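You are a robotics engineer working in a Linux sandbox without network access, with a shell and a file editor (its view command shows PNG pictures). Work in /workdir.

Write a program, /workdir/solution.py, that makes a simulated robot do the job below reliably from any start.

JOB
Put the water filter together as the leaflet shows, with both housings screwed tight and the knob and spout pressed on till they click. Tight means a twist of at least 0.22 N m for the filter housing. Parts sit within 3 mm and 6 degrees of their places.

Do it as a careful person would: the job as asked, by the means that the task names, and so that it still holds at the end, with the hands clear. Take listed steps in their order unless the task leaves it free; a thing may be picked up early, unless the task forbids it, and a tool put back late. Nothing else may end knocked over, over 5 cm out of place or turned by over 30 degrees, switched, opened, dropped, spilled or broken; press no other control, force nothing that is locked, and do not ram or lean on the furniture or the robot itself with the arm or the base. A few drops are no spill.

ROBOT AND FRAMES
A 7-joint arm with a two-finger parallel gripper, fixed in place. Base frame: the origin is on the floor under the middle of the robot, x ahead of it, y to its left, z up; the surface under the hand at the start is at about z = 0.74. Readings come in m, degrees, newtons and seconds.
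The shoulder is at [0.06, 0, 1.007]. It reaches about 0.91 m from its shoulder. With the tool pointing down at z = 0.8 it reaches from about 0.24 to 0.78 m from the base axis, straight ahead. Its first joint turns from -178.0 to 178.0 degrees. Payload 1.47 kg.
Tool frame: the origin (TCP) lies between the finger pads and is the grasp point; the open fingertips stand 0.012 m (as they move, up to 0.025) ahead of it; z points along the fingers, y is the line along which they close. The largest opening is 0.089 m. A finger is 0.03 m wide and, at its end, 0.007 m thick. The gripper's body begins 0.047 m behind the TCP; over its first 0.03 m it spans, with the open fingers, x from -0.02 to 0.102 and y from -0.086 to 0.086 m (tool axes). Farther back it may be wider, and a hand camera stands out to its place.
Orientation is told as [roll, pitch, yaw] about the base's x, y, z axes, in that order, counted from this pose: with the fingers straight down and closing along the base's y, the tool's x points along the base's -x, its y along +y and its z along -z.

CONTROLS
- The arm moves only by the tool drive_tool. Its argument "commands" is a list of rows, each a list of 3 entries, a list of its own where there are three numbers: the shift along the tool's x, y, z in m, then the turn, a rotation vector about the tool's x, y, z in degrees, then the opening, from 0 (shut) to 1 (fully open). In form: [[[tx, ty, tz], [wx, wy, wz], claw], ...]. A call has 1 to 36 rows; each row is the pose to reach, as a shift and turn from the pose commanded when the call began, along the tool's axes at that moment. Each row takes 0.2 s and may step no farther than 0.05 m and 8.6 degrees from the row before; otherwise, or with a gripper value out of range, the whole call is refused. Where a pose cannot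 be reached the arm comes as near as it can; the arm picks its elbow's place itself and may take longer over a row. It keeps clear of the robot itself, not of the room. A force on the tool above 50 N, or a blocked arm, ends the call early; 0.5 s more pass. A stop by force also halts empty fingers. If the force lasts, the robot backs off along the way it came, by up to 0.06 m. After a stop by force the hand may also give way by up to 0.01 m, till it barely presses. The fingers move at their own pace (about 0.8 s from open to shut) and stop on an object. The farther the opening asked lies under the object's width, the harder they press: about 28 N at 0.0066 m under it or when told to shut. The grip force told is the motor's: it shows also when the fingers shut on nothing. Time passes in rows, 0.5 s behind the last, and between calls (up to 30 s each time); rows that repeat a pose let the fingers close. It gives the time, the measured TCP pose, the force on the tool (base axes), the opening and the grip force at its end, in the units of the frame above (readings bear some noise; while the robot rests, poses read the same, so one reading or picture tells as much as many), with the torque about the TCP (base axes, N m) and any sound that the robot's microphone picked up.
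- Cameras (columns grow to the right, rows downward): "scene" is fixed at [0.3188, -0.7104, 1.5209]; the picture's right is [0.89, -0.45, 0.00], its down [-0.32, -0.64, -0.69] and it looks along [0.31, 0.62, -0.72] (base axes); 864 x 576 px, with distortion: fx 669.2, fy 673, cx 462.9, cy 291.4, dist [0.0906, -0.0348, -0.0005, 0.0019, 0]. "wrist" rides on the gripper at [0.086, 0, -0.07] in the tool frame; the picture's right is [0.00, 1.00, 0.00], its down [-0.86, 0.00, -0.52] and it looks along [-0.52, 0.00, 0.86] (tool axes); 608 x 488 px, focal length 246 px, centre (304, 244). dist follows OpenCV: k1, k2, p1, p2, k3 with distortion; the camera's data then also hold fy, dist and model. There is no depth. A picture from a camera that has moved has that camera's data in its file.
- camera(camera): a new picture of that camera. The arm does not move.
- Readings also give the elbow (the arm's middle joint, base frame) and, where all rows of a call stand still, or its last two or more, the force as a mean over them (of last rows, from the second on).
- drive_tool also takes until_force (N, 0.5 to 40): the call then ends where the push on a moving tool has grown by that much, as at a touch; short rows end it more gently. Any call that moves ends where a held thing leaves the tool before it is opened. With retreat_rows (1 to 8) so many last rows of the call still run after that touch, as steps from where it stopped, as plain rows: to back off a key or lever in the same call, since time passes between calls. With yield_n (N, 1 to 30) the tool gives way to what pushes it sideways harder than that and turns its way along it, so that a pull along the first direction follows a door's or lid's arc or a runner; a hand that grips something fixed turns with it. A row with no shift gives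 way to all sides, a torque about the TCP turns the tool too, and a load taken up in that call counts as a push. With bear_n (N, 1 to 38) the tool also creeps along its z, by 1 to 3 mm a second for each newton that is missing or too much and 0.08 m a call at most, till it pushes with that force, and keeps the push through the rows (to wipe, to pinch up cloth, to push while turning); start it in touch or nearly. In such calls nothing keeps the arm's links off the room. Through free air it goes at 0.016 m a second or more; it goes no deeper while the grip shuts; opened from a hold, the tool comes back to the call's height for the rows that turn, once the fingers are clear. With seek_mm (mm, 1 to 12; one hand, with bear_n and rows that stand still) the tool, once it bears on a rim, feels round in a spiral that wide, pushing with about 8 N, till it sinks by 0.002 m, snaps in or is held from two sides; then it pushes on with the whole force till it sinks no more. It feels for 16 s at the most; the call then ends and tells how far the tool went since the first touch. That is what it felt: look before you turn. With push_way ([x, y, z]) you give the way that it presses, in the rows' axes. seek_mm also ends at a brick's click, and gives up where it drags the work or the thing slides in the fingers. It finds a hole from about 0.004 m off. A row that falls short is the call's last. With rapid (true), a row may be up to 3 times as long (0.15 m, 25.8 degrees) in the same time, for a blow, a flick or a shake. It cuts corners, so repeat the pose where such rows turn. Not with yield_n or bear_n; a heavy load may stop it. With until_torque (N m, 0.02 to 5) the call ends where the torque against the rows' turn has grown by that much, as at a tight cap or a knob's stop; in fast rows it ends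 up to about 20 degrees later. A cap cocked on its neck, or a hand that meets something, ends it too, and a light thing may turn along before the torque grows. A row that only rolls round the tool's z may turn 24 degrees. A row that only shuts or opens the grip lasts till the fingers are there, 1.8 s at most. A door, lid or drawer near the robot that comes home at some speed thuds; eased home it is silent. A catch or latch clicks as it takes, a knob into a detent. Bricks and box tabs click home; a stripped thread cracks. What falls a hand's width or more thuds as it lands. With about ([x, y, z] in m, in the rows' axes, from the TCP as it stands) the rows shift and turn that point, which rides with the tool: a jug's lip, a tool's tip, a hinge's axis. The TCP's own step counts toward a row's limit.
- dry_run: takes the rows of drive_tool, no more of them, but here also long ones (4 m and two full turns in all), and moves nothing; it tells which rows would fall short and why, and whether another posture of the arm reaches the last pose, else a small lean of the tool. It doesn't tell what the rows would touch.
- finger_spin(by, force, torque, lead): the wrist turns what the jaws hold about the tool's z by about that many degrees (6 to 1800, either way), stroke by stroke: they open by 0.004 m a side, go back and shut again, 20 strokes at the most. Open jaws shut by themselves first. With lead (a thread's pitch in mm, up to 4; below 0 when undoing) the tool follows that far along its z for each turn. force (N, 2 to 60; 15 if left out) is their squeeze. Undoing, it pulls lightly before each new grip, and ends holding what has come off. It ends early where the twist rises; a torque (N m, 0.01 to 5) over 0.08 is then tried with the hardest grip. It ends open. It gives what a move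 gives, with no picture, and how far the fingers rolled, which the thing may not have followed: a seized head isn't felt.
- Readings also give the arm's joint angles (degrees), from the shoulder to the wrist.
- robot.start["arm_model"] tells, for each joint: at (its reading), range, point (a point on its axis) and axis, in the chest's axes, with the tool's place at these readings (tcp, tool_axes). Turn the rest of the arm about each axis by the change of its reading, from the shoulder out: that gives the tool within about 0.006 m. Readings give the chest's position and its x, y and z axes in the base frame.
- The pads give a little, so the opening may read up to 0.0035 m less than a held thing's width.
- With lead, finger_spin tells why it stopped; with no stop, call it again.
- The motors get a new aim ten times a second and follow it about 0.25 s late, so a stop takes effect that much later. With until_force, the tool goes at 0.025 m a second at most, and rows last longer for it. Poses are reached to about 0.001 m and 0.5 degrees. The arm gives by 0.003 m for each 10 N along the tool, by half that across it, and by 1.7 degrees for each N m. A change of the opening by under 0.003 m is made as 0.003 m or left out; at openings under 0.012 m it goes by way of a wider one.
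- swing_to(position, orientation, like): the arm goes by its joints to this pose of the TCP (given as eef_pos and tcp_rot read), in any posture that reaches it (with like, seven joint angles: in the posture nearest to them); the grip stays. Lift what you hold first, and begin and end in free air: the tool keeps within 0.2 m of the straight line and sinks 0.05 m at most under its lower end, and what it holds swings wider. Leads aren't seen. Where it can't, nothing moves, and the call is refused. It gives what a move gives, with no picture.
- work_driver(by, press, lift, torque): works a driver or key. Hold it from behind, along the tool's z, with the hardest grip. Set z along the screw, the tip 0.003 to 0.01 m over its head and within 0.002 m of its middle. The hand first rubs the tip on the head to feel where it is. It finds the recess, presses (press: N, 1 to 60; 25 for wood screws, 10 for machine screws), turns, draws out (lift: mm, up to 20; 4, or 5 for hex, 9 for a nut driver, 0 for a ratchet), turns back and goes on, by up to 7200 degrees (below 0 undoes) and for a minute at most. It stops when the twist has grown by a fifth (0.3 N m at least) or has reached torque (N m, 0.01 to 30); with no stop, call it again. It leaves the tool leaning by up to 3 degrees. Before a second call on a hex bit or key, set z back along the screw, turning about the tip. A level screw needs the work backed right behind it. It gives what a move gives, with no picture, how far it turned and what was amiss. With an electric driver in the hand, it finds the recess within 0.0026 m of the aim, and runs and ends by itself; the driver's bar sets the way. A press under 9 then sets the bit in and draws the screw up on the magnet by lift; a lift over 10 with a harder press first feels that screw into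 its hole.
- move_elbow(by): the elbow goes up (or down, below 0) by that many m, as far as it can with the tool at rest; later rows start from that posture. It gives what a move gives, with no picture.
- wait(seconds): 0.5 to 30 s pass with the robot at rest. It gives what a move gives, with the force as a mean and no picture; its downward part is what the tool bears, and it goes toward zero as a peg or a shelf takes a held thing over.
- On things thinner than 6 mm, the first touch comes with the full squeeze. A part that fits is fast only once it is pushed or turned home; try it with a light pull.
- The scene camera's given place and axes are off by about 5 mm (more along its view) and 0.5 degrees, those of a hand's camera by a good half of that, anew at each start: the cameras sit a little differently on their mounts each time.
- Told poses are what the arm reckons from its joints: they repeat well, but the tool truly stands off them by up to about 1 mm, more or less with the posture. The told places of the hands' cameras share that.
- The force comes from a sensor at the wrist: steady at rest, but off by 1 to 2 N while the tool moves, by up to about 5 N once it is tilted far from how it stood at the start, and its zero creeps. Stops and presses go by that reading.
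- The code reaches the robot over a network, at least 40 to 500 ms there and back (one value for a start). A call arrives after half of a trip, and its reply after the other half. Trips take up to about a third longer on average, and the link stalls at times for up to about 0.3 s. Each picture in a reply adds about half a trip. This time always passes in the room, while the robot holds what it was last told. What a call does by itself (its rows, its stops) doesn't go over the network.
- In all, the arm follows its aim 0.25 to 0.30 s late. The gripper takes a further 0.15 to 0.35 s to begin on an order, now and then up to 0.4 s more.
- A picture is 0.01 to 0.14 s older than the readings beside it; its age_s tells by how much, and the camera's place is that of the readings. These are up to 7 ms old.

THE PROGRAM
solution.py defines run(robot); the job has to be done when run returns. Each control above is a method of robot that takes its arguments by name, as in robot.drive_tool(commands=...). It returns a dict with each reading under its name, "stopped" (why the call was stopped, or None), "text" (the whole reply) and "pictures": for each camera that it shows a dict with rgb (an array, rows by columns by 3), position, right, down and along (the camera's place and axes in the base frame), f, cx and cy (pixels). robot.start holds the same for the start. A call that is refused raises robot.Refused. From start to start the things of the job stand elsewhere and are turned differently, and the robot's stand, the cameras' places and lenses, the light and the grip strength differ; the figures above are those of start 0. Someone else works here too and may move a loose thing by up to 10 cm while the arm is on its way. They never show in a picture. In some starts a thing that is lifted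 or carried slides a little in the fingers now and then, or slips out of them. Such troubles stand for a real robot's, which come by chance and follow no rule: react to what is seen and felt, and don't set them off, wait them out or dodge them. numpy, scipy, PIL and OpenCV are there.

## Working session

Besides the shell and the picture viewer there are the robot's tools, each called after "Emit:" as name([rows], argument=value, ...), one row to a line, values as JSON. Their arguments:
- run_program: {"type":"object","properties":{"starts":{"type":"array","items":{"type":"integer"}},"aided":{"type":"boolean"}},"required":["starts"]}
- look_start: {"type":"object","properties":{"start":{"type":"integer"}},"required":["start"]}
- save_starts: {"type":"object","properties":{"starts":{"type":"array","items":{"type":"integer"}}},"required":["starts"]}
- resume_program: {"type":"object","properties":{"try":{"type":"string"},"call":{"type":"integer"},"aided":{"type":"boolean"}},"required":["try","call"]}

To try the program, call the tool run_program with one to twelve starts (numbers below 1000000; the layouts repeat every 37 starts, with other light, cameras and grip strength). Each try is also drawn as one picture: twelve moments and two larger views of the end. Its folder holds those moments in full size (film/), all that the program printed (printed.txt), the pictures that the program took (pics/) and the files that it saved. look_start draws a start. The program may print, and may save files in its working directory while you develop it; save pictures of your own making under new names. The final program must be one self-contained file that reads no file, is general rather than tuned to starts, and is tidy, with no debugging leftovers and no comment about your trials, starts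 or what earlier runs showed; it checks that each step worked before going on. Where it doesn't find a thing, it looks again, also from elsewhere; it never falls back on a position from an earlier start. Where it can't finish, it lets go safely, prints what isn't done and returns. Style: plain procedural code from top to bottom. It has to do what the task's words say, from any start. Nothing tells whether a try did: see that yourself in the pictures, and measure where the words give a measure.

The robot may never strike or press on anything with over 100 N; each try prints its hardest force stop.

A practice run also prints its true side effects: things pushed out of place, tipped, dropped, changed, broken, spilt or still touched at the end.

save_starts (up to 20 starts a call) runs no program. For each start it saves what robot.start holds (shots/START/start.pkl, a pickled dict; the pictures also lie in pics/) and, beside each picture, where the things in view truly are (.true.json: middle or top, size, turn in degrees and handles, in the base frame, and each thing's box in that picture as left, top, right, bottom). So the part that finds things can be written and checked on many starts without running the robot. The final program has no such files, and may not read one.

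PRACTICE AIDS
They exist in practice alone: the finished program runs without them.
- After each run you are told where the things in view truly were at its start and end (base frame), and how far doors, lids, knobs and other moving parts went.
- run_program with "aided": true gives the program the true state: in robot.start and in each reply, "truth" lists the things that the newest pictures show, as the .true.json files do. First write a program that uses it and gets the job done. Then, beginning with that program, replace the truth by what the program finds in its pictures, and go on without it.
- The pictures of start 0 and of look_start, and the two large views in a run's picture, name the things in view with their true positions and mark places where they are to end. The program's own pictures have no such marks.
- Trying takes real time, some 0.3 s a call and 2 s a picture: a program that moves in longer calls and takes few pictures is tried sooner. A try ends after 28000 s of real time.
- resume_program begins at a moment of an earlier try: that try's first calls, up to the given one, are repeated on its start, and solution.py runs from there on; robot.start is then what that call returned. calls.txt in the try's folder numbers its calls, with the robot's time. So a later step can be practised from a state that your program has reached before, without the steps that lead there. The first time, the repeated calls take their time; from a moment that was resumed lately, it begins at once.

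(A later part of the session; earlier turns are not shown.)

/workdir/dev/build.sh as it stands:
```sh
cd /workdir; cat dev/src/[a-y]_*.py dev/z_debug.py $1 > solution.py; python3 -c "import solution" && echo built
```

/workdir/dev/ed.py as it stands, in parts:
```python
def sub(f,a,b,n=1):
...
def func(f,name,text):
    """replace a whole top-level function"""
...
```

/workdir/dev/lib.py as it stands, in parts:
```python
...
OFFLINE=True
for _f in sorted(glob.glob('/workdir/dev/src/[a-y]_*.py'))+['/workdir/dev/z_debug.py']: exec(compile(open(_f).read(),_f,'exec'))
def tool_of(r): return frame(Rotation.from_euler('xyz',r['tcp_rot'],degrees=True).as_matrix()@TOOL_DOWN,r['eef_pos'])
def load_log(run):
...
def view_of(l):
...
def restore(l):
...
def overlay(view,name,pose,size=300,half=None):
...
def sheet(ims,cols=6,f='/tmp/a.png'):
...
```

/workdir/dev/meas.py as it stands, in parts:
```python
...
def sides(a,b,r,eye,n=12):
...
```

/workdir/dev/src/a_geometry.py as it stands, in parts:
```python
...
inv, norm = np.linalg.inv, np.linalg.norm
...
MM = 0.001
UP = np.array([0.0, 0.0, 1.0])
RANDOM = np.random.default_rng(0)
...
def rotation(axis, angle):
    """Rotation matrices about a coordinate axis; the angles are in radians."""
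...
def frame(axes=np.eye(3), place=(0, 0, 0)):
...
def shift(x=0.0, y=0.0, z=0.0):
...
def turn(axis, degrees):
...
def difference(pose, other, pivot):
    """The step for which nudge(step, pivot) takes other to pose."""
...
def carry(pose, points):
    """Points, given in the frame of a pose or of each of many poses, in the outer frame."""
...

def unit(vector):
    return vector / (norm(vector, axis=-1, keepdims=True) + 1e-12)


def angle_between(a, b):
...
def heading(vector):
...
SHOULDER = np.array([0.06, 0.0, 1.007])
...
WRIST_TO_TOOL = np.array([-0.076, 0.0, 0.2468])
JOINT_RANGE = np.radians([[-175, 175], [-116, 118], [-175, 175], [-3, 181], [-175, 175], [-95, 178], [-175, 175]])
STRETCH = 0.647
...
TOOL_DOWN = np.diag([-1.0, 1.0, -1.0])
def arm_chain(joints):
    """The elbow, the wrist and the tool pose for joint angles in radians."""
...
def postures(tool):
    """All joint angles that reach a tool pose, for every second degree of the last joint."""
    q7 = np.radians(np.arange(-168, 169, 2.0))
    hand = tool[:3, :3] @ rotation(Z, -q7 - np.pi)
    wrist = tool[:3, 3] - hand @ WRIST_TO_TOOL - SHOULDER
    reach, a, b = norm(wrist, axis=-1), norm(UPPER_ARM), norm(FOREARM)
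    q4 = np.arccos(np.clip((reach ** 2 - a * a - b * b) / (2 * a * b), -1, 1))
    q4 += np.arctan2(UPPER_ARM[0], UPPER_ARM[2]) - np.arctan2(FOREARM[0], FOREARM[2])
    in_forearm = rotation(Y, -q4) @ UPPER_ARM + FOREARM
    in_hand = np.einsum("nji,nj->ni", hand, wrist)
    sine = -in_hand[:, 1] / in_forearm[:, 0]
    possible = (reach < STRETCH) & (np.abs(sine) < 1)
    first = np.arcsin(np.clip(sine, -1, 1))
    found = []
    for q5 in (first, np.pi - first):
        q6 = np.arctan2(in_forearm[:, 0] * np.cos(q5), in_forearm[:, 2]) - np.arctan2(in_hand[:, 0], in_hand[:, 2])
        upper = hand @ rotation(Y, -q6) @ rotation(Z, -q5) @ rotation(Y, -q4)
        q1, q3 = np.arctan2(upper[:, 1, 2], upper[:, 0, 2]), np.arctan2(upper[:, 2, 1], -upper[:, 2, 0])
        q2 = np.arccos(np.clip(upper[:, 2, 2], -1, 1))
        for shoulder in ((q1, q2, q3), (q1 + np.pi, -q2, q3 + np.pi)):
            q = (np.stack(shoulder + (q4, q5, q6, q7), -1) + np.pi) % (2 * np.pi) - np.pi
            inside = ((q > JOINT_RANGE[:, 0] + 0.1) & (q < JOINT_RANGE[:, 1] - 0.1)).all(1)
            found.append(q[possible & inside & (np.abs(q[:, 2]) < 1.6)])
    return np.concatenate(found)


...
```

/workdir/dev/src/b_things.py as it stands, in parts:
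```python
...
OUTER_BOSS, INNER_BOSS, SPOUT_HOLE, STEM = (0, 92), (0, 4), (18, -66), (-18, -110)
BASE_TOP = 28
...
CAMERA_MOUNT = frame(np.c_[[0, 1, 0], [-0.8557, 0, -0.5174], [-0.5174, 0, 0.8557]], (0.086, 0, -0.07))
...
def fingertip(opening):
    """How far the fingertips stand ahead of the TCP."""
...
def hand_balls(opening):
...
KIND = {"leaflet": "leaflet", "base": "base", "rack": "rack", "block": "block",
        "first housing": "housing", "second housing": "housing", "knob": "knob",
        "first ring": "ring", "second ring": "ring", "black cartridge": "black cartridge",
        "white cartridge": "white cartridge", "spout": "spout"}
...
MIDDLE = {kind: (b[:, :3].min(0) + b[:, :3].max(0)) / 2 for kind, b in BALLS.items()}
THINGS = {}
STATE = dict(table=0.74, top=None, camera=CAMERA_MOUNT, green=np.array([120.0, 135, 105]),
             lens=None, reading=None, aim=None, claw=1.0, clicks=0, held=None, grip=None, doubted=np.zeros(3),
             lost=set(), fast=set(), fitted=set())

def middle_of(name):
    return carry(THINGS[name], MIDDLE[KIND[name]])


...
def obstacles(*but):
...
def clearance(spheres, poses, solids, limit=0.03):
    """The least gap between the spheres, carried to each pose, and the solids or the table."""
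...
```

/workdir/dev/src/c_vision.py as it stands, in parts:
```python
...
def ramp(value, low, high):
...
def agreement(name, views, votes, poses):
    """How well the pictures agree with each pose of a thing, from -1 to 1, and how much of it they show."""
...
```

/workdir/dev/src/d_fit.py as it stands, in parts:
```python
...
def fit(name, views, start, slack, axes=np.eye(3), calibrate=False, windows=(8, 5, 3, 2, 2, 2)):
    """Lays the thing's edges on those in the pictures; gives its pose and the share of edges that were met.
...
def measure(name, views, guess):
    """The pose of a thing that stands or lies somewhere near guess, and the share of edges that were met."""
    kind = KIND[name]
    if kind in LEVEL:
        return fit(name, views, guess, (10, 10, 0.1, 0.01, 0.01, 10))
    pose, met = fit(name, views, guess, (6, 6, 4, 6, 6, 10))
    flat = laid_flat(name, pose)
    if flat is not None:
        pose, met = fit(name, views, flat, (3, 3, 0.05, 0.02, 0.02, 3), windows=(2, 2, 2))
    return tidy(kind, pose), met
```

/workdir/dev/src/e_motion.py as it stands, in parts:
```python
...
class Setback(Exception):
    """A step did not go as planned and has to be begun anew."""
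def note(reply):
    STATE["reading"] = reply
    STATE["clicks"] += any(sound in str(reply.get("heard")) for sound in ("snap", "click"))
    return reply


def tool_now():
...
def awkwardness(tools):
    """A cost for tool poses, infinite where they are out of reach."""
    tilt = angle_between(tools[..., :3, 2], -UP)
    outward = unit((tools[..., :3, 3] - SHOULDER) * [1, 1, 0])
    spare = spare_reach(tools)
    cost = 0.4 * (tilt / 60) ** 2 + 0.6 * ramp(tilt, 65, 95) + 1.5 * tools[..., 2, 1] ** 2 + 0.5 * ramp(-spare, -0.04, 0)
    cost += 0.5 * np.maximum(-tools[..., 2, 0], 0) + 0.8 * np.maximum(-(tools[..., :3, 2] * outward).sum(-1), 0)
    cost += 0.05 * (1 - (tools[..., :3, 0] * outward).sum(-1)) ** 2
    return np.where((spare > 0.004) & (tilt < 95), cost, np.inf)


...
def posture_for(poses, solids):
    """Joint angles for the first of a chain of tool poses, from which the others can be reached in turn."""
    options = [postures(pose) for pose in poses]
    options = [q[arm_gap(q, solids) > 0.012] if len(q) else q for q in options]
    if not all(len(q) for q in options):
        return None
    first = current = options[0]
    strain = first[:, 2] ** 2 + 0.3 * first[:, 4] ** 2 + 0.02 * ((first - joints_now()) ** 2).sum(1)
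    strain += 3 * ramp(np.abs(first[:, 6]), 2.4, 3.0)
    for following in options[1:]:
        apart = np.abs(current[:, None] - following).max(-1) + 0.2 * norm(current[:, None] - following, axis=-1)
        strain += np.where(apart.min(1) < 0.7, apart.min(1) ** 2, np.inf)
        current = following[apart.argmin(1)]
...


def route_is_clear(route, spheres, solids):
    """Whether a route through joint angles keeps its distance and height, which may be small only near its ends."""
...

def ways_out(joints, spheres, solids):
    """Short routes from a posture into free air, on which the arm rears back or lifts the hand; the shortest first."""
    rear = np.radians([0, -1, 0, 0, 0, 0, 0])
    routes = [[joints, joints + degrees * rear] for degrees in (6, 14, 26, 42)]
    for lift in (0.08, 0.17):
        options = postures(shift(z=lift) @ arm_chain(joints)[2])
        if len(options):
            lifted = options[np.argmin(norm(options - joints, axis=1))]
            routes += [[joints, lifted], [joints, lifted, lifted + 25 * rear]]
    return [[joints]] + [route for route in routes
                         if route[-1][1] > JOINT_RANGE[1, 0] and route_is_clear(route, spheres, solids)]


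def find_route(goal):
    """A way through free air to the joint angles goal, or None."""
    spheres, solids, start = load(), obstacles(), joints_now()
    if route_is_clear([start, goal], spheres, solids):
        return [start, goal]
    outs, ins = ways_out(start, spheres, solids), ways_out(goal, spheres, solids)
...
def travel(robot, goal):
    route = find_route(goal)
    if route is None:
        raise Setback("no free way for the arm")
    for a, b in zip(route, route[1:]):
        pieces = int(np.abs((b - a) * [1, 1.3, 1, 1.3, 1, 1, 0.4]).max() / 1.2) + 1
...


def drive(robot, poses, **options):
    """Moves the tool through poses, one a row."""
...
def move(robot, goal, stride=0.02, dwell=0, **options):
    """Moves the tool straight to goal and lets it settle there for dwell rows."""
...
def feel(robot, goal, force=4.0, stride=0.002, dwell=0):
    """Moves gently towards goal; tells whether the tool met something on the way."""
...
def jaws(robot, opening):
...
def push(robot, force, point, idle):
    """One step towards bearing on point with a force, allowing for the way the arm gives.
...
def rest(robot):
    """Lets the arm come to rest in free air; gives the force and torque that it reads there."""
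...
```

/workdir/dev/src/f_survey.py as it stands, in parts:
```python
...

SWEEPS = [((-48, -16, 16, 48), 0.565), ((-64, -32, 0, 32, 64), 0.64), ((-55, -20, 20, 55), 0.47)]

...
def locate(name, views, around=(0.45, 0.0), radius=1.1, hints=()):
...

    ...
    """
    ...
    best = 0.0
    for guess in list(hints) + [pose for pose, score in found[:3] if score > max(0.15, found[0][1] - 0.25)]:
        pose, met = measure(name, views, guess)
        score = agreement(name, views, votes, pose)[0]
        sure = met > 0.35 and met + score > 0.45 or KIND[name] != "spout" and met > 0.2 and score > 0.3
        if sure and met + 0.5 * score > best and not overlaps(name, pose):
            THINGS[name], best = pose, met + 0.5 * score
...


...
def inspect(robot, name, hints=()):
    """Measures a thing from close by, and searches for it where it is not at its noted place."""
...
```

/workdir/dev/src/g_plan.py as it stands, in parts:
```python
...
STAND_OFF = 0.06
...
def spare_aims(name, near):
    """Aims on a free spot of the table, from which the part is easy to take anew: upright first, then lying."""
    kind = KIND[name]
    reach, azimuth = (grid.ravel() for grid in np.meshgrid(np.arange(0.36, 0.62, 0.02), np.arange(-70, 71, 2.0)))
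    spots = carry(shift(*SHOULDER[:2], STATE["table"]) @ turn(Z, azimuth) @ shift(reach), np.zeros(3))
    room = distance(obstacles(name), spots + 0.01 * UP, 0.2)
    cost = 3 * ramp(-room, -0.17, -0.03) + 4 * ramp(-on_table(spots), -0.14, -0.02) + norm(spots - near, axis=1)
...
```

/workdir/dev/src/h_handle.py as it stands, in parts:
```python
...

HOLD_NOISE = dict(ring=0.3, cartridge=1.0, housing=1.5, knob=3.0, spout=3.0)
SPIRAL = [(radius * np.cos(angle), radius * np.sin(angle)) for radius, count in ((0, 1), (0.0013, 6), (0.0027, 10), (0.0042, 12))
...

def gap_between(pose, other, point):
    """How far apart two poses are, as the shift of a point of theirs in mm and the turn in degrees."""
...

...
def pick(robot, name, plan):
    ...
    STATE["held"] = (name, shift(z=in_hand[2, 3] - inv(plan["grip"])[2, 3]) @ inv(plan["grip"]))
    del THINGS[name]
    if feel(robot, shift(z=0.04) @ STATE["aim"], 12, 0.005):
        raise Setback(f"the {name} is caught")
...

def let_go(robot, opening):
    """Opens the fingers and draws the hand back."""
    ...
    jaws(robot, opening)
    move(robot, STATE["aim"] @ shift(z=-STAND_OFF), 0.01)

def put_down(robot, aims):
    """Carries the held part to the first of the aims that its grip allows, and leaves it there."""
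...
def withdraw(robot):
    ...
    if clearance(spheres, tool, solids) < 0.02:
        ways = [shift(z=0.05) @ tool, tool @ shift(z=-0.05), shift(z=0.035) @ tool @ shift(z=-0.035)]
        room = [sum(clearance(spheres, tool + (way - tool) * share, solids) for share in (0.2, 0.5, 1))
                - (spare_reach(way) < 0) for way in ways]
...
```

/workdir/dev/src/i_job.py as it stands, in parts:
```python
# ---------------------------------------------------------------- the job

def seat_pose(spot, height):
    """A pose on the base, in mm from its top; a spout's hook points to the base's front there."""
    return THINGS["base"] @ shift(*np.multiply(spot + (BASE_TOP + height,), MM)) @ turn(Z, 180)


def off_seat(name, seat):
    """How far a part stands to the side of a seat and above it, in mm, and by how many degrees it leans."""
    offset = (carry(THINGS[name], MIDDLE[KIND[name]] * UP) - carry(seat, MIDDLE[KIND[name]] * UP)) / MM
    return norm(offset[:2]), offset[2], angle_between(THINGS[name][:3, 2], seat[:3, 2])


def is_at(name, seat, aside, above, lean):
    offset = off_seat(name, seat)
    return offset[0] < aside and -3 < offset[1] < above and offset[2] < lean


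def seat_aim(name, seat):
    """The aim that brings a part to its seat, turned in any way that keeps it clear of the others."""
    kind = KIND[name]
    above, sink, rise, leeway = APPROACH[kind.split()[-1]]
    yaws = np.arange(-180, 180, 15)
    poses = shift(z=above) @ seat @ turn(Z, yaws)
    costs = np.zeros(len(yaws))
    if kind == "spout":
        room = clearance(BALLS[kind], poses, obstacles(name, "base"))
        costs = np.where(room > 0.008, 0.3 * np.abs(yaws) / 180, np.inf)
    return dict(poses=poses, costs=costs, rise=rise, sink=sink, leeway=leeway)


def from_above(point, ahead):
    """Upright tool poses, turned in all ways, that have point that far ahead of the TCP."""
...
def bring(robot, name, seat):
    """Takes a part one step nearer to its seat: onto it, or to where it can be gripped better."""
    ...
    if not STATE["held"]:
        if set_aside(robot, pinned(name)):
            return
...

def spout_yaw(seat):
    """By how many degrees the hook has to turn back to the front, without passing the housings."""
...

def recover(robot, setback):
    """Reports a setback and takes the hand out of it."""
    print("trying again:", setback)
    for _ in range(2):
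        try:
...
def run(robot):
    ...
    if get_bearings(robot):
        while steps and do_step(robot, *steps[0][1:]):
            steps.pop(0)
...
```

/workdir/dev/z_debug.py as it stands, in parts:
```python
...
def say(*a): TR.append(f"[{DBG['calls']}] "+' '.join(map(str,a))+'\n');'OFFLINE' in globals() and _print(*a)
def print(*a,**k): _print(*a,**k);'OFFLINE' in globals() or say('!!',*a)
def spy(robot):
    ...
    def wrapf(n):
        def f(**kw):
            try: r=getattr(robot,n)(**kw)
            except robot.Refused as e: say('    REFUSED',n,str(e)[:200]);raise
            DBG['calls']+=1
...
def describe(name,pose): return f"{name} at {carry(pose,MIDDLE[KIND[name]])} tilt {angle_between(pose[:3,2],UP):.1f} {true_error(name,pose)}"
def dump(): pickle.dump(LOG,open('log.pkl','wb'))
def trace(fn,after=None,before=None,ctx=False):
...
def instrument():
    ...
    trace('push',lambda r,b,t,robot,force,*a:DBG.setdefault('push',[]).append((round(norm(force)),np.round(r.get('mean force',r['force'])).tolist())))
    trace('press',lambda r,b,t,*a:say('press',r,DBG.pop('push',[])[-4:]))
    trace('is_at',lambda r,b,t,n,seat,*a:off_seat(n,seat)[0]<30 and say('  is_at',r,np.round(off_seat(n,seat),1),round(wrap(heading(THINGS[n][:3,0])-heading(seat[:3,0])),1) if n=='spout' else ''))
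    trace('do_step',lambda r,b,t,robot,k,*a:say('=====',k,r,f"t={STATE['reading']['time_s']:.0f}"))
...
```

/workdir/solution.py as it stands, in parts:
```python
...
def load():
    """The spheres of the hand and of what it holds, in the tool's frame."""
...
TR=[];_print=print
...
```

```bash
cd /workdir && cat > /tmp/e5.py <<'EOF'
exec(open('/workdir/dev/ed.py').read())
# geometry
sub('a_',"JOINT_RANGE = np.radians([[-175, 175], [-116, 118], [-175, 175], [-3, 181], [-175, 175], [-95, 178], [-175, 175]])",
 "JOINT_RANGE = np.radians([[-110, 110], [-45, 110], [-92, 92], [3, 160], [-169, 169], [-89, 172], [-169, 169]])")
sub('a_',"""            inside = ((q > JOINT_RANGE[:, 0] + 0.1) & (q < JOINT_RANGE[:, 1] - 0.1)).all(1)
            found.append(q[possible & inside & (np.abs(q[:, 2]) < 1.6)])""","""            found.append(q[possible & ((q > JOINT_RANGE[:, 0]) & (q < JOINT_RANGE[:, 1])).all(1)])""")
sub('a_',"def unit(vector):",'''def gap_between(pose, other, point=np.zeros(3)):
    """How far apart two poses are, as the shift of a point of theirs in mm and the turn in degrees."""
    step = difference(pose, other, carry(other, point))
    return norm(step[:3]) / MM, np.degrees(norm(step[3:]))


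def unit(vector):''')
func('h_','gap_between','')
sub('h_',", np.zeros(3))\n",")\n",2)
# things
func('i_','seat_pose','')
sub('b_',"def middle_of(name):",'''def seat_pose(spot, height):
    """A pose on the base, in mm from its top; a spout's hook points to the base's front there."""
    return THINGS["base"] @ shift(*np.multiply(spot + (BASE_TOP + height,), MM)) @ turn(Z, 180)


def middle_of(name):''')
s=open('/workdir/dev/src/b_things.py').read();i=s.index('STATE = dict(');j=s.index('def seat_pose')
s=s[:i]+'''STATE = dict(table=0.74, top=None, camera=CAMERA_MOUNT, green=np.array([120.0, 135, 105]), lens=None,
             reading=None, aim=None, claw=1.0, goal=np.eye(4), barred=[],
             held=None, grip=None, fast=False, doubted=np.zeros(3), lost=set(), fitted=set())


'''+s[j:];open('/workdir/dev/src/b_things.py','w').write(s)
# fit
sub('d_',"""    pose, met = fit(name, views, guess, (6, 6, 4, 6, 6, 10))
""","""    socket = seat_pose(SPOUT_HOLE, -14.5)
    if kind == "spout" and norm(guess[:3, 3] - socket[:3, 3]) < 0.01 and guess[2, 2] > 0.98:
        upright = frame(rotation(Z, np.radians(heading(guess[:3, 0]))), socket[:3, 3])
        return fit(name, views, upright, (0.4, 0.4, 0.15, 1, 1, 10))
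    pose, met = fit(name, views, guess, (6, 6, 4, 6, 6, 10))
""")
sub('f_',"((-55, -20, 20, 55), 0.47)","((-57, -22, 22, 57), 0.535)")
sub('f_',"""    for guess in list(hints) + [pose for pose, score in found[:3] if score > max(0.15, found[0][1] - 0.25)]:
        pose, met = measure(name, views, guess)
        score = agreement(name, views, votes, pose)[0]
        sure = met > 0.35 and met + score > 0.45 or KIND[name] != "spout" and met > 0.2 and score > 0.3
""","""    likely = [pose for pose, score in found[:3] if score > max(0.15, found[0][1] - 0.25)]
    for index, guess in enumerate([*hints, *likely]):
        pose, met = measure(name, views, guess)
        score = agreement(name, views, votes, pose)[0]
        if KIND[name] == "spout":
            sure = met > 0.35 and (met + score > 0.45 or index < len(hints))
        else:
            sure = met > 0.35 and met + score > 0.45 or met > 0.2 and score > 0.3
""")
# motion
sub('e_',"""    STATE["clicks"] += any(sound in str(reply.get("heard")) for sound in ("snap", "click"))""","""    STATE["fast"] |= any(sound in str(reply.get("heard")) for sound in ("snap", "click"))""")
sub('e_',"""    cost = 0.4 * (tilt / 60) ** 2 + 0.6 * ramp(tilt, 65, 95) + 1.5 * tools[..., 2, 1] ** 2 + 0.5 * ramp(-spare, -0.04, 0)
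""","""    cost = 0.4 * (tilt / 60) ** 2 + 0.6 * ramp(tilt, 65, 95) + 1.5 * tools[..., 2, 1] ** 2
    cost += 0.5 * ramp(-spare, -0.04, 0) + 1.5 * ramp(spare, 0.33, 0.45)
""")
sub('e_',"np.where((spare > 0.004) & (tilt < 95), cost, np.inf)","np.where((spare > 0.004) & (spare < 0.47) & (tilt < 95), cost, np.inf)")
sub('e_',"""    options = [postures(pose) for pose in poses]
""","""    if any(np.less(gap_between(poses[0], barred), (25, 16)).all() for barred in STATE["barred"]):
        return None
    options = [postures(pose) for pose in poses]
""")
func('e_','ways_out','''
def ways_out(joints, spheres, solids):
    """Routes from a posture into free air, the shortest first.

    The arm rears back or lifts the hand, and may go on to an easy posture high over the table.
    """
    tool, rear = arm_chain(joints)[2], np.radians([0, -1, 0, 0, 0, 0, 0])
    easy = np.radians([heading(tool[:3, 3] - SHOULDER), -25, 0, 115, 0, 55, np.degrees(joints[6]) / 2])
    routes = [[joints, joints + degrees * rear] for degrees in (6, 14, 26)]
    for lift in (0.08, 0.17):
        options = postures(shift(z=lift) @ tool)
        if len(options):
            lifted = options[np.argmin(norm(options - joints, axis=1))]
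            routes += [[joints, lifted], [joints, lifted, lifted + 25 * rear]]
    routes = [[joints]] + [route for route in routes
                           if route[-1][1] > JOINT_RANGE[1, 0] and route_is_clear(route, spheres, solids)]
    return routes + [route + [easy] for route in routes if route_is_clear(route + [easy], spheres, solids)][:1]
''')
sub('e_',"""    route = find_route(goal)
    if route is None:
        raise Setback("no free way for the arm")
""","""    route, STATE["goal"] = find_route(goal), arm_chain(goal)[2]
    if route is None:
        raise Setback("no free way for the arm")
""")
sub('g_',"np.arange(0.36, 0.62, 0.02)","np.arange(0.4, 0.63, 0.02)")
# handling
sub('h_',"""    del THINGS[name]
""","""    STATE["fast"] = False
    del THINGS[name]
""")
sub('h_',"def let_go(robot, opening):","def let_go(robot, opening, back=STAND_OFF):")
sub('h_',"""    move(robot, STATE["aim"] @ shift(z=-STAND_OFF), 0.01)""","""    move(robot, STATE["aim"] @ shift(z=-back), 0.01)""")
func('h_','hover','''
def hover(robot, name, paths, opening):
    """Goes to just behind the start of the handiest of some paths of the tool at a part, and gives that path."""
    jaws(robot, opening)
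    room = clearance(hand_balls(opening), paths, obstacles(name, "base")).min(1)
    costs = np.where(room > 0.003, awkwardness(paths).mean(1) + ramp(-room, -0.015, 0), np.inf)
    for path in paths[np.argsort(costs)[:np.isfinite(costs).sum()]]:
        joints = posture_for([path[0] @ shift(z=-HOVER), *path[::4], path[-1]], obstacles())
        if joints is not None and find_route(joints):
            travel(robot, joints)
            rest(robot)
            return path
    raise Setback(f"no way to the {name}")
''')
func('h_','press','''
def press(robot, name, tools, point):
    """Presses on a point of a part with the shut fingertips, towards its foot, harder and harder till it clicks."""
    tool = hover(robot, name, tools[:, None], 0)[0]
    move(robot, shift(z=0.008) @ tool, 0.01, dwell=1)
    idle = rest(robot)
    if not feel(robot, shift(z=-0.008) @ tool, 3, 0.001, dwell=2):
        raise Setback(f"the fingertips missed the {name}")
    way = unit(point - THINGS[name][:3, 3])
    for force in (8, 12, 16, 20, 24, 28, 32, 36, 40, 43, 46, 47):
        if not STATE["fast"]:
            push(robot, force * way, point, idle)
    for force in (10, 2):
        push(robot, force * way, point, idle)
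    move(robot, shift(z=HOVER) @ tool, 0.005)
''')
sub('h_',"HOLD_NOISE = ","HOVER = 0.04\nHOLD_NOISE = ")
sub('h_',"""        ways = [shift(z=0.05) @ tool, tool @ shift(z=-0.05), shift(z=0.035) @ tool @ shift(z=-0.035)]
""","""        inward = 0.03 * unit(SHOULDER - tool[:3, 3])
        ways = [shift(z=0.05) @ tool, tool @ shift(z=-0.05), shift(z=0.035) @ tool @ shift(z=-0.035),
                shift(*inward + 0.03 * UP) @ tool]
""")
s=open('/workdir/dev/src/i_job.py').read()
tail=s[s.index('def recover'):]
keep=lambda n:s[s.index('def '+n+'('):s.index('\n\n\n',s.index('def '+n+'('))]+'\n\n\n'
new='''# ---------------------------------------------------------------- the job

STEPS = [("outer ring", "ring", OUTER_BOSS, 0), ("inner ring", "ring", INNER_BOSS, 0),
         ("white cartridge", "white cartridge", OUTER_BOSS, 14.5),
         ("black cartridge", "black cartridge", INNER_BOSS, 14.5),
         ("outer housing", "housing", OUTER_BOSS, 3.5), ("inner housing", "housing", INNER_BOSS, 3.5),
         ("knob", "knob", STEM, 0), ("spout", "spout", SPOUT_HOLE, -15.5)]
TIGHT = 0.3
CROWN = np.array([0.026, 0, 0.1555])
ACROSS_CROWN = shift(*CROWN) @ turn(Z, [0, 180]) @ frame(TOOL_DOWN)

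# Per part: the height over its seat for which the grip is planned, how far it may sink from there,
# the height over that from which it is lowered, and how much too high it may come to rest.
APPROACH = dict(ring=(0.042, 0.0145, 0.015, 0.02), cartridge=(0.0, 0.0, 0.045, 0.012),
                housing=(0.009, 0.0, 0.125, 0.025), knob=(0.002, 0.0, 0.035, 0.007), spout=(0.002, 0.0, 0.04, 0.007))

# How far a part may be off its seat (aside and above in mm, lean in degrees): once put on, and in the end.
PUT_ON = dict(ring=(13, 15, 35), cartridge=(2.5, 2.5, 4), housing=(5, 14, 6), knob=(3, 7, 10), spout=(12, 7, 9))
HOME = (2.8, 2.8, 5)


def is_at(name, seat, limits):
    """Whether a part is within these limits of its seat."""
    middle = MIDDLE[KIND[name]] * UP
    offset = (carry(THINGS[name], middle) - carry(seat, middle)) / MM
    lean = angle_between(THINGS[name][:3, 2], UP)
    return norm(offset[:2]) < limits[0] and -4 < offset[2] < limits[1] and lean < limits[2]


'''+keep('seat_aim')+keep('from_above')+keep('bring')+keep('set_aside')+'''def ease_down(robot, name, seat):
    """Works a ring that hangs on its boss down: the fingers draw it to the middle, then press on both its sides."""
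    yaws = heading(THINGS[name][:3, 2]) + np.array([90, -90, 65, -65, 115, -115]) + RANDOM.uniform(-10, 10)
    tools = shift(*seat[:3, 3]) @ turn(Z, yaws) @ frame(TOOL_DOWN) @ shift(z=-fingertip(0.05) - 0.002)
    centred = is_at(name, seat, (2.5, 15, 35))
    tool = hover(robot, name, tools[:, None], 0.049 if centred else 0.085)[0]
    if not centred and not feel(robot, tool, 4, 0.004, dwell=2):
        jaws(robot, 0.057)
        let_go(robot, 0.064, 0.025)
        jaws(robot, 0.049)
    feel(robot, tool, 6, 0.002, dwell=2)
    move(robot, shift(z=HOVER) @ tool, 0.01)


def screw(robot, name, seat):
    """Turns a housing by its top till the twist rises; one that got tight too early is loosened instead."""
    top = np.r_[seat[:2, 3], THINGS[name][2, 3] + 0.1355]
    tool = hover(robot, name, from_above(top, 0.0075)[:, None], 0.05)[0]
    if feel(robot, tool, 5, 0.004, dwell=2):
        raise Setback(f"the hand met something over the {name}")
    if STATE["fast"]:
        note(robot.finger_spin(by=-540, force=40, lead=-3))
        STATE["fast"] = False
    else:
        for _ in range(4):
            if not STATE["fast"]:
                reply = note(robot.finger_spin(by=540, force=15, torque=TIGHT, lead=3))
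                STATE["fast"] = "torque asked for" in (reply["stopped"] or "")
    rest(robot)
    let_go(robot, 0.05, tool_now()[2, 3] - tool[2, 3] + HOVER if False else HOVER)


'''.replace("tool_now()[2, 3] - tool[2, 3] + HOVER if False else HOVER","HOVER")+keep('spout_yaw')+'''def turn_spout(robot, name, seat):
    """Turns the spout by its hook till it points to the front."""
    poses = seat @ turn(Z, np.linspace(spout_yaw(seat), 0, int(abs(spout_yaw(seat)) / 5) + 3))
    path = hover(robot, name, poses @ ACROSS_CROWN[:, None] @ shift(z=-0.009), 0.036)
    if feel(robot, path[0], 5, 0.004, dwell=2) or not 0.004 < jaws(robot, 0) < 0.014:
        raise Setback("the fingers missed the spout's hook")
    for part in np.array_split(path[1:], len(path) // 30 + 1):
        drive(robot, np.concatenate([part, part[-1:], part[-1:]]))
    THINGS[name] = seat
    let_go(robot, 0.03, HOVER)


def advance(robot, name, seat):
    """Looks at a part and does the next thing that it needs; tells whether it was already home and fast."""
    kind = KIND[name].split()[-1]
    inspect(robot, name, seat @ turn(Z, np.arange(0, 360, 15 if kind == "spout" else 360)))
    home = is_at(name, seat, HOME)
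    if not is_at(name, seat, PUT_ON[kind]):
        bring(robot, name, seat)
    elif kind == "ring" and not home:
        ease_down(robot, name, seat)
    elif kind == "housing" and not (home and STATE["fast"]):
        screw(robot, name, seat)
    elif kind == "knob" and not STATE["fast"]:
        THINGS[name], top = seat, carry(seat, (0, 0, 0.023))
        press(robot, name, from_above(top, fingertip(0)), top)
    elif kind == "spout" and abs(spout_yaw(seat)) > 3.5:
        turn_spout(robot, name, seat)
    elif kind == "spout" and not STATE["fast"]:
        THINGS[name] = seat
        press(robot, name, seat @ ACROSS_CROWN @ shift(z=-fingertip(0)), carry(seat, CROWN))
    else:
        return home
    return False


def do_step(robot, kind, seat):
    """Brings a part of this kind to its seat and makes it fast; tells whether that worked."""
    names = [name for name in KIND if KIND[name] == kind and name not in STATE["fitted"]]
    STATE.update(fast=False, barred=[])
    for _ in range(16):
        name = min(names, key=lambda name: norm(middle_of(name) - seat[:3, 3]) if name in THINGS else 9)
        held = STATE["held"] and STATE["held"][0]
        try:
            if held in names:
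                bring(robot, held, seat)
            elif held:
                put_down(robot, spare_aims(held, tool_now()[:3, 3]))
            elif advance(robot, name, seat):
                THINGS[name] = seat
                STATE["fitted"].add(name)
                return True
        except (Setback, robot.Refused) as setback:
            recover(robot, setback)
    return False


'''+tail
new=new.replace('''    """Reports a setback and takes the hand out of it."""
    print("trying again:", setback)
''','''    """Reports a setback and takes the hand out of it; the place that led to it is avoided for a while."""
    print("trying again:", setback)
    STATE["barred"] = STATE["barred"][-2:] + [STATE["goal"]]
''').replace("do_step(robot, *steps[0][1:])","do_step(robot, steps[0][1], seat_pose(*steps[0][2:]))")
open('/workdir/dev/src/i_job.py','w').write(new)
Z='/workdir/dev/z_debug.py'
sub(Z,"""lambda r,b,t,n,seat,*a:off_seat(n,seat)[0]<30 and say(""","""lambda r,b,t,n,seat,lim:off_seat(n,seat)[0]<30 and lim is HOME and say(""")
sub(Z,"def dump():","""def off_seat(name, seat):
    offset = (carry(THINGS[name], MIDDLE[KIND[name]] * UP) - carry(seat, MIDDLE[KIND[name]] * UP)) / MM
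    return norm(offset[:2]), offset[2], angle_between(THINGS[name][:3, 2], seat[:3, 2])
def dump():""")
sub(Z,"say('press',r,DBG","say('press',STATE['fast'],DBG")
sub(Z,"say('    REFUSED',n,str(e)[:200])","say('    REFUSED',n,str(e)[:60],np.round(STATE['reading']['joint angles']),np.round(kw.get('like',0)))")
EOF
python3 /tmp/e5.py; bash dev/build.sh; grep -n "clicks\|off_seat" dev/src/*; ls dev
```

```text
built
dev/src/h_handle.py:126:    """Presses on a point of a part with the shut fingertips, towards its foot, harder and harder till it clicks."""
base0.py
build.sh
ed.py
ex1.py
ex2.py
ex3.py
ex4.py
ex5.py
ex6.py
kin.py
lib.py
meas.py
mont.py
show.py
src
t_close.py
t_coarse.py
t_hold.py
tr.sh
z_debug.py
```

```bash
cd /workdir && cat > dev/mk.py <<'EOF'
"""python3 dev/mk.py RUN CALL body.py : solution.py that restores the state of a camera call and runs test(robot)"""
import sys,pickle,base64,os
run,call,body=sys.argv[1],int(sys.argv[2]),sys.argv[3]
L=pickle.load(open(f'/workdir/runs/{run}/log.pkl','rb'));l=min(L,key=lambda l:abs(l['call']-call));print('resume at call',l['call'],l['ctx'])
blob=base64.b64encode(pickle.dumps(dict(things=l['things'],state=l['state'],r=l['r'],call=l['call']))).decode()
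open('/tmp/extra.py','w').write(open(body).read()+f'''
def _run(robot):
    import base64
    l=pickle.loads(base64.b64decode("{blob}"));THINGS.update(l['things']);STATE.update({{k:v for k,v in l['state'].items() if k in STATE}})
    STATE['fast']=STATE['fast'] is True;STATE['reading']=l['r'];DBG['calls']=l['call'];rest(robot)
    try: test(robot)
    finally: _print(''.join(TR))
''')
os.system('bash /workdir/dev/build.sh /tmp/extra.py')
EOF
cat > /tmp/b1.py <<'EOF'
OFFS=[(0.0,0.0025),(0.005,0.0)]
def test(robot):
    _lower=globals()['lower']
    def lower2(robot,aim,tool):
        o=OFFS.pop(0) if OFFS else (0,0)
        _lower(robot,aim,shift(*o)@tool)
    globals()['lower']=lower2
    for step in STEPS[:2]: do_step(robot,step[1],seat_pose(*step[2:]))
EOF
cat > /tmp/b0.py <<'EOF'
def test(robot):
    do_step(robot,'ring',seat_pose(*STEPS[0][2:]))
EOF
python3 dev/mk.py 019_start3 89 /tmp/b0.py
```

```text
built
resume at call 89 ('inspect', 'second ring')
```

Emit:
resume_program(try="runs/019_start3", call=89, aided=true)

```text
start 3: the program ran to its end; ended at 209 s after 38 calls; force stops 0; side effects: none; picture: runs/020_start3/film.png
truly, at the start (base frame, m): sealing ring middle [0.54, -0.145, 0.754], turned -90.0 degrees; white filter cartridge middle [0.452, 0.28, 0.787], turned 52.0 degrees; sealing ring middle [0.54, -0.235, 0.754], turned -90.0 degrees; black filter cartridge middle [0.74, 0.474, 0.787], turned 136.0 degrees; filter housing middle [0.473, 0.118, 0.768], turned -157.0 degrees; filter housing middle [0.674, 0.311, 0.768], turned -90.0 degrees; spout middle [0.666, 0.111, 0.751], turned 108.0 degrees; tap knob middle [0.677, -0.036, 0.751], turned 14.0 degrees
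truly, at the end (base frame, m): sealing ring middle [0.591, 0.192, 0.77], turned -88.0 degrees; white filter cartridge middle [0.452, 0.28, 0.787], turned 52.0 degrees; sealing ring middle [0.54, -0.235, 0.754], turned -90.0 degrees; black filter cartridge middle [0.74, 0.474, 0.787], turned 136.0 degrees; filter housing middle [0.473, 0.118, 0.768], turned -157.0 degrees; filter housing middle [0.674, 0.311, 0.768], turned -90.0 degrees; spout middle [0.666, 0.111, 0.751], turned 108.0 degrees; tap knob middle [0.677, -0.036, 0.751], turned 14.0 degrees; leaflet middle [0.884, 0.095, 0.873], turned -102.0 degrees
[100] inspect 1s second ring at [0.5886 0.192  0.7755] tilt 12.7 err [-0.4 -0.  -1.5] true tilt 14 yaw -88.0
[100]   is_at False [ 1.1  5.2 12.6] 
[106]     drive_tool stopped in row 21: dF was ask  z=0.8002 F=[1.1, 2.4, 0.6] w=0.0493
[114] inspect 1s second ring at [0.5892 0.192  0.7757] tilt 12.1 err [-0.8 -0.  -0.3] true tilt 13 yaw -86.0
[114]   is_at False [ 0.5  5.3 12.1] 
[127] inspect 1s second ring at [0.5898 0.1924 0.7704] tilt 0.0 err [-1.2  0.4  0.4] true tilt 0 yaw -88.0
[127]   is_at True [0.2 0.  0.1] 
[127] ===== ring True t=209

cpu 3 pics 6
```

```bash
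cd /workdir && cat > /tmp/t12.py <<'EOF'
exec(open('/workdir/dev/lib.py').read())
L=load_log('020_start3');ims=[]
for l in L[:4]:
    restore(l);v=view_of(l);ims.append(overlay(v,'second ring',L[3]['things']['second ring'],380,half=50))
sheet(ims,4)
EOF
python3 /tmp/t12.py
```

```text
(no output)
```

View /tmp/a.png

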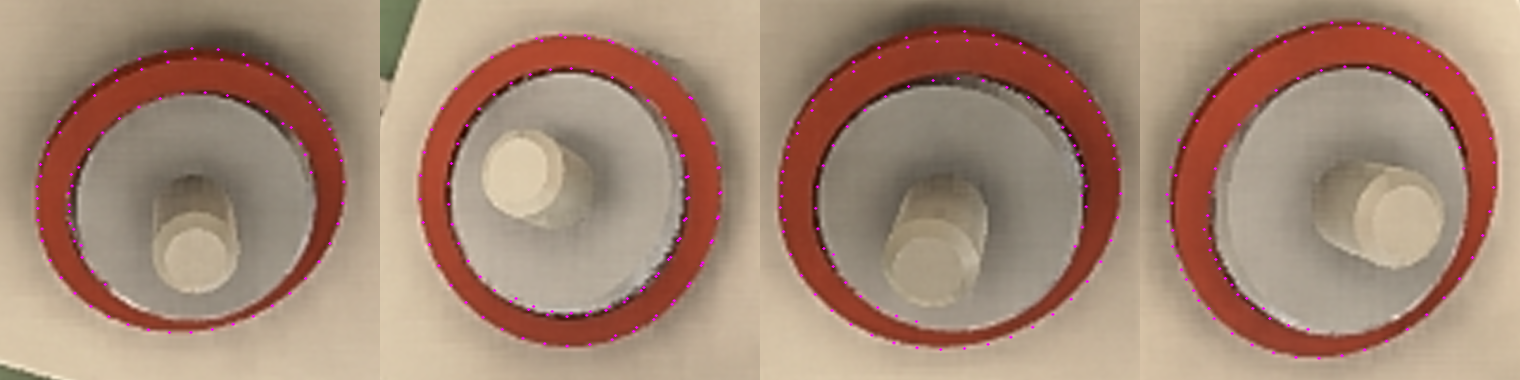

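```bash
cd /workdir && cat > /tmp/e6.py <<'EOF'
exec(open('/workdir/dev/ed.py').read())
sub('i_',"""    tool = hover(robot, name, tools[:, None], 0.049 if centred else 0.085)[0]
    if not centred and not feel(robot, tool, 4, 0.004, dwell=2):
        jaws(robot, 0.057)
        let_go(robot, 0.064, 0.025)
        jaws(robot, 0.049)
    feel(robot, tool, 6, 0.002, dwell=2)
    move(robot, shift(z=HOVER) @ tool, 0.01)
""","""    tool = hover(robot, name, tools[:, None], 0.043 if centred else 0.085)[0]
    if not centred and not feel(robot, tool, 4, 0.004, dwell=2):
        jaws(robot, 0.057)
        jaws(robot, 0.064)
    for opening in (0.043, 0.049):
        move(robot, shift(z=0.024) @ tool, 0.01)
        jaws(robot, opening)
        feel(robot, tool, 6, 0.002, dwell=2)
    move(robot, shift(z=HOVER) @ tool, 0.01)
""")
EOF
python3 /tmp/e6.py; python3 dev/mk.py 019_start3 89 /tmp/b0.py
```

```text
built
resume at call 89 ('inspect', 'second ring')
```

Emit:
resume_program(try="runs/019_start3", call=89, aided=true)

```text
start 3: the program ran to its end; ended at 196 s after 30 calls; force stops 0; side effects: none; picture: runs/021_start3/film.png
truly, at the start (base frame, m): sealing ring middle [0.54, -0.145, 0.754], turned -90.0 degrees; white filter cartridge middle [0.452, 0.28, 0.787], turned 52.0 degrees; sealing ring middle [0.54, -0.235, 0.754], turned -90.0 degrees; black filter cartridge middle [0.74, 0.474, 0.787], turned 136.0 degrees; filter housing middle [0.473, 0.118, 0.768], turned -157.0 degrees; filter housing middle [0.674, 0.311, 0.768], turned -90.0 degrees; spout middle [0.666, 0.111, 0.751], turned 108.0 degrees; tap knob middle [0.677, -0.036, 0.751], turned 14.0 degrees
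truly, at the end (base frame, m): sealing ring middle [0.59, 0.192, 0.77], turned -90.0 degrees; white filter cartridge middle [0.452, 0.28, 0.787], turned 52.0 degrees; sealing ring middle [0.54, -0.235, 0.754], turned -90.0 degrees; black filter cartridge middle [0.74, 0.474, 0.787], turned 136.0 degrees; filter housing middle [0.473, 0.118, 0.768], turned -157.0 degrees; filter housing middle [0.674, 0.311, 0.768], turned -90.0 degrees; spout middle [0.666, 0.111, 0.751], turned 108.0 degrees; tap knob middle [0.677, -0.036, 0.751], turned 14.0 degrees; leaflet middle [0.884, 0.095, 0.873], turned -102.0 degrees
[100] inspect 1s second ring at [0.5886 0.1919 0.7754] tilt 12.6 err [-0.4 -0.1 -1.6] true tilt 14 yaw -88.0
[100]   is_at False [ 1.   5.1 12.6] 
[108]     drive_tool stopped in row 10: dF was ask  z=0.8048 F=[-0.1, 0.3, 0.6] w=0.0432
[119] inspect 1s second ring at [0.5898 0.1924 0.7704] tilt 0.0 err [-0.2  0.4  0.4] true tilt 0 yaw -90.0
[119]   is_at True [0.1 0.  0.1] 
[119] ===== ring True t=195

cpu 2 pics 4
```

```bash
cd /workdir && python3 dev/mk.py 019_start3 75 /tmp/b1.py
```

```text
built
resume at call 75 ('check_hold',)
```

Emit:
resume_program(try="runs/019_start3", call=75, aided=true)

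```text
start 3: the program ran to its end; ended at 220 s after 62 calls; force stops 0; side effects: none; picture: runs/022_start3/film.png
truly, at the start (base frame, m): sealing ring middle [0.54, -0.145, 0.754], turned -90.0 degrees; white filter cartridge middle [0.452, 0.28, 0.787], turned 52.0 degrees; sealing ring middle [0.54, -0.235, 0.754], turned -90.0 degrees; black filter cartridge middle [0.74, 0.474, 0.787], turned 136.0 degrees; filter housing middle [0.473, 0.118, 0.768], turned -157.0 degrees; filter housing middle [0.674, 0.311, 0.768], turned -90.0 degrees; spout middle [0.666, 0.111, 0.751], turned 108.0 degrees; tap knob middle [0.677, -0.036, 0.751], turned 14.0 degrees
truly, at the end (base frame, m): sealing ring middle [0.59, 0.192, 0.77], turned -88.0 degrees; white filter cartridge middle [0.452, 0.28, 0.787], turned 52.0 degrees; sealing ring middle [0.59, 0.105, 0.77], turned -90.0 degrees; black filter cartridge middle [0.74, 0.474, 0.787], turned 136.0 degrees; filter housing middle [0.473, 0.118, 0.768], turned -157.0 degrees; filter housing middle [0.674, 0.311, 0.768], turned -90.0 degrees; spout middle [0.666, 0.111, 0.751], turned 108.0 degrees; tap knob middle [0.677, -0.036, 0.751], turned 14.0 degrees; leaflet middle [0.884, 0.095, 0.873], turned -102.0 degrees
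[78] hold met 0.81/0.81 w 0.0099 d [ 0.  -0.   0.1  0.1 -0.3 -0. ]  err [-0.6  0.4  0. ] true tilt 1 yaw -87.0
[78] place seat=True 0s tilt 1 yz 0.01 xz 0.01 spare 0.169
[81] hold met 0.81/0.81 w 0.0099 d [ 0.1 -0.  -0.  -0.  -0.3 -0. ]  err [-0.6  0.4  0. ] true tilt 1 yaw -87.0
[84]     drive_tool stopped in row 22: dF was ask  z=0.8187 F=[-0.9, -0.2, 1.5] w=0.0099
[84] lowered [ 0.3  0.4 -2.9] F [-0.9, -0.2, 1.5]
[94] inspect 1s second ring at [0.5893 0.1918 0.7704] tilt 0.0 err [-0.7 -0.2  0.4] true tilt 0 yaw -88.0
[94]   is_at True [0.7 0.  0.1] 
[94] ===== ring True t=156
[105] inspect 1s first ring at [ 0.5393 -0.2343  0.7543] tilt 0.0 err [-0.7  0.7  0.3] true tilt 0 yaw -90.0
[105] plan first ring seat=True 0s cost 0.49 w 0.011/0.022 lean 0 tcp [ 0.     22.4    27.8465] tilt 0 yz -0.00 xz -0.00 spare 0.190
[114]     drive_tool stopped in row 10: dF was ask  z=0.7767 F=[-0.7, 0.0, 0.7] w=0.0218
[117] picked met 0.83 w 0.0109 dz -2.6
[119] hold met 0.82/0.82 w 0.0109 d [-0.2 -0.4  0.1 -0.5 -0.5 -0. ]  err [-0.1  1.3  0.2] true tilt 0 yaw -89.0
[119] place seat=True 0s tilt 1 yz -0.01 xz 0.01 spare 0.195
[123] hold met 0.80/0.80 w 0.0109 d [-0.2 -0.1  0.3 -0.2 -0.5  0. ]  err [-0.8  0.6  0. ] true tilt 1 yaw -89.0
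[126]     drive_tool stopped in row 22: dF was ask  z=0.8185 F=[-0.6, 0.1, 0.6] w=0.0109
[126] lowered [ 0.2  0.2 -3. ] F [-0.6, 0.1, 0.6]
[137] inspect 1s first ring at [0.5893 0.1048 0.7704] tilt 0.0 err [-0.7 -0.2  0.4] true tilt 0 yaw -90.0
[137]   is_at True [ 0.6 -0.   0.1] 
[137] ===== ring True t=220

cpu 4 pics 11
```

```bash
cd /workdir && sed -i 's/^OFFS=.*/OFFS=[(0.009,0.0),(0.0,-0.008)]/' /tmp/b1.py && python3 dev/mk.py 019_start3 75 /tmp/b1.py
```

```text
built
resume at call 75 ('check_hold',)
```

Emit:
resume_program(try="runs/019_start3", call=75, aided=true)

```text
start 3: the program ran to its end; ended at 256 s after 81 calls; force stops 0; side effects: none; picture: runs/023_start3/film.png
truly, at the start (base frame, m): sealing ring middle [0.54, -0.145, 0.754], turned -90.0 degrees; white filter cartridge middle [0.452, 0.28, 0.787], turned 52.0 degrees; sealing ring middle [0.54, -0.235, 0.754], turned -90.0 degrees; black filter cartridge middle [0.74, 0.474, 0.787], turned 136.0 degrees; filter housing middle [0.473, 0.118, 0.768], turned -157.0 degrees; filter housing middle [0.674, 0.311, 0.768], turned -90.0 degrees; spout middle [0.666, 0.111, 0.751], turned 108.0 degrees; tap knob middle [0.677, -0.036, 0.751], turned 14.0 degrees
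truly, at the end (base frame, m): sealing ring middle [0.589, 0.192, 0.77], turned -86.0 degrees; white filter cartridge middle [0.452, 0.28, 0.787], turned 52.0 degrees; sealing ring middle [0.589, 0.104, 0.77], turned -83.0 degrees; black filter cartridge middle [0.74, 0.474, 0.787], turned 136.0 degrees; filter housing middle [0.473, 0.118, 0.768], turned -157.0 degrees; filter housing middle [0.674, 0.311, 0.768], turned -90.0 degrees; spout middle [0.666, 0.111, 0.751], turned 108.0 degrees; tap knob middle [0.677, -0.036, 0.751], turned 14.0 degrees; leaflet middle [0.884, 0.095, 0.873], turned -102.0 degrees
[78] hold met 0.81/0.81 w 0.0099 d [ 0.1 -0.   0.  -0.  -0.3 -0. ]  err [-0.7  0.4  0. ] true tilt 1 yaw -87.0
[78] place seat=True 0s tilt 1 yz 0.01 xz 0.01 spare 0.169
[81] hold met 0.81/0.81 w 0.0099 d [ 0.1 -0.  -0.   0.  -0.3 -0. ]  err [-0.7  0.4  0. ] true tilt 1 yaw -87.0
[84]     drive_tool stopped in row 22: dF was ask  z=0.8177 F=[-0.4, 0.2, 1.0] w=0.0099
[84] lowered [ 0.5  0.2 -3.9] F [-0.4, 0.2, 1.0]
[95] inspect 1s second ring at [0.5897 0.1924 0.7759] tilt 14.3 err [-1.3  0.4 -1.1] true tilt 16 yaw -86.0
[95]   is_at False [ 0.2  5.6 14.4] 
[103]     drive_tool stopped in row 12: dF was ask  z=0.7972 F=[2.1, 0.6, -2.6] w=0.0442
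[114] inspect 1s second ring at [0.589  0.1925 0.7704] tilt 0.0 err [-0.   0.5  0.4] true tilt 0 yaw -86.0
[114]   is_at True [0.7 0.  0.1] 
[114] ===== ring True t=190
[124] inspect 1s first ring at [ 0.5392 -0.2343  0.7543] tilt 0.0 err [-0.8  0.7  0.3] true tilt 0 yaw -90.0
[124] plan first ring seat=True 0s cost 0.48 w 0.011/0.022 lean 0 tcp [ 0.     22.4    27.8465] tilt 0 yz -0.00 xz -0.00 spare 0.190
[133]     drive_tool stopped in row 10: dF was ask  z=0.7765 F=[-0.7, 0.1, 0.8] w=0.0218
[136] picked met 0.84 w 0.0109 dz -2.6
[138] hold met 0.80/0.80 w 0.0109 d [-0.2 -0.4  0.  -0.4 -0.7 -0. ]  err [-0.9  1.5  0.2] true tilt 0 yaw -90.0
[138] place seat=True 0s tilt 1 yz -0.01 xz 0.01 spare 0.195
[142] hold met 0.80/0.80 w 0.0109 d [ 0.  -0.2  0.1 -0.4 -0.7 -0. ]  err [-1.2  0.7  0.1] true tilt 1 yaw -90.0
[145] lowered [ 0.5 -0.  -6.5] F [-0.7, -0.1, 0.2]
[156] inspect 1s first ring at [0.5887 0.1044 0.7704] tilt 0.0 err [-0.3  0.4  0.4] true tilt 0 yaw -83.0
[156]   is_at True [ 1.  -0.   0.1] 
[156] ===== ring True t=256

cpu 4 pics 13
```

```bash
cd /workdir && cat > /tmp/e7.py <<'EOF'
exec(open('/workdir/dev/ed.py').read())
func('i_','ease_down','''
def ease_down(robot, name, seat):
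    """Presses a ring that hangs askew on its boss down with the fingertips, one on each side."""
    yaws = heading(THINGS[name][:3, 2]) + np.array([90, -90, 70, -70, 110, -110]) + RANDOM.uniform(-10, 10)
    tools = shift(*seat[:3, 3]) @ turn(Z, yaws) @ frame(TOOL_DOWN) @ shift(z=-fingertip(0.05) - 0.002)
    tool = hover(robot, name, tools[:, None], 0.05)[0]
    for opening in (0.043, 0.049):
        move(robot, shift(z=0.024) @ tool, 0.01)
        jaws(robot, opening)
        feel(robot, tool, 6, 0.002, dwell=2)
    move(robot, shift(z=HOVER) @ tool, 0.01)
''')
EOF
python3 /tmp/e7.py; bash dev/build.sh
```

```text
built
```

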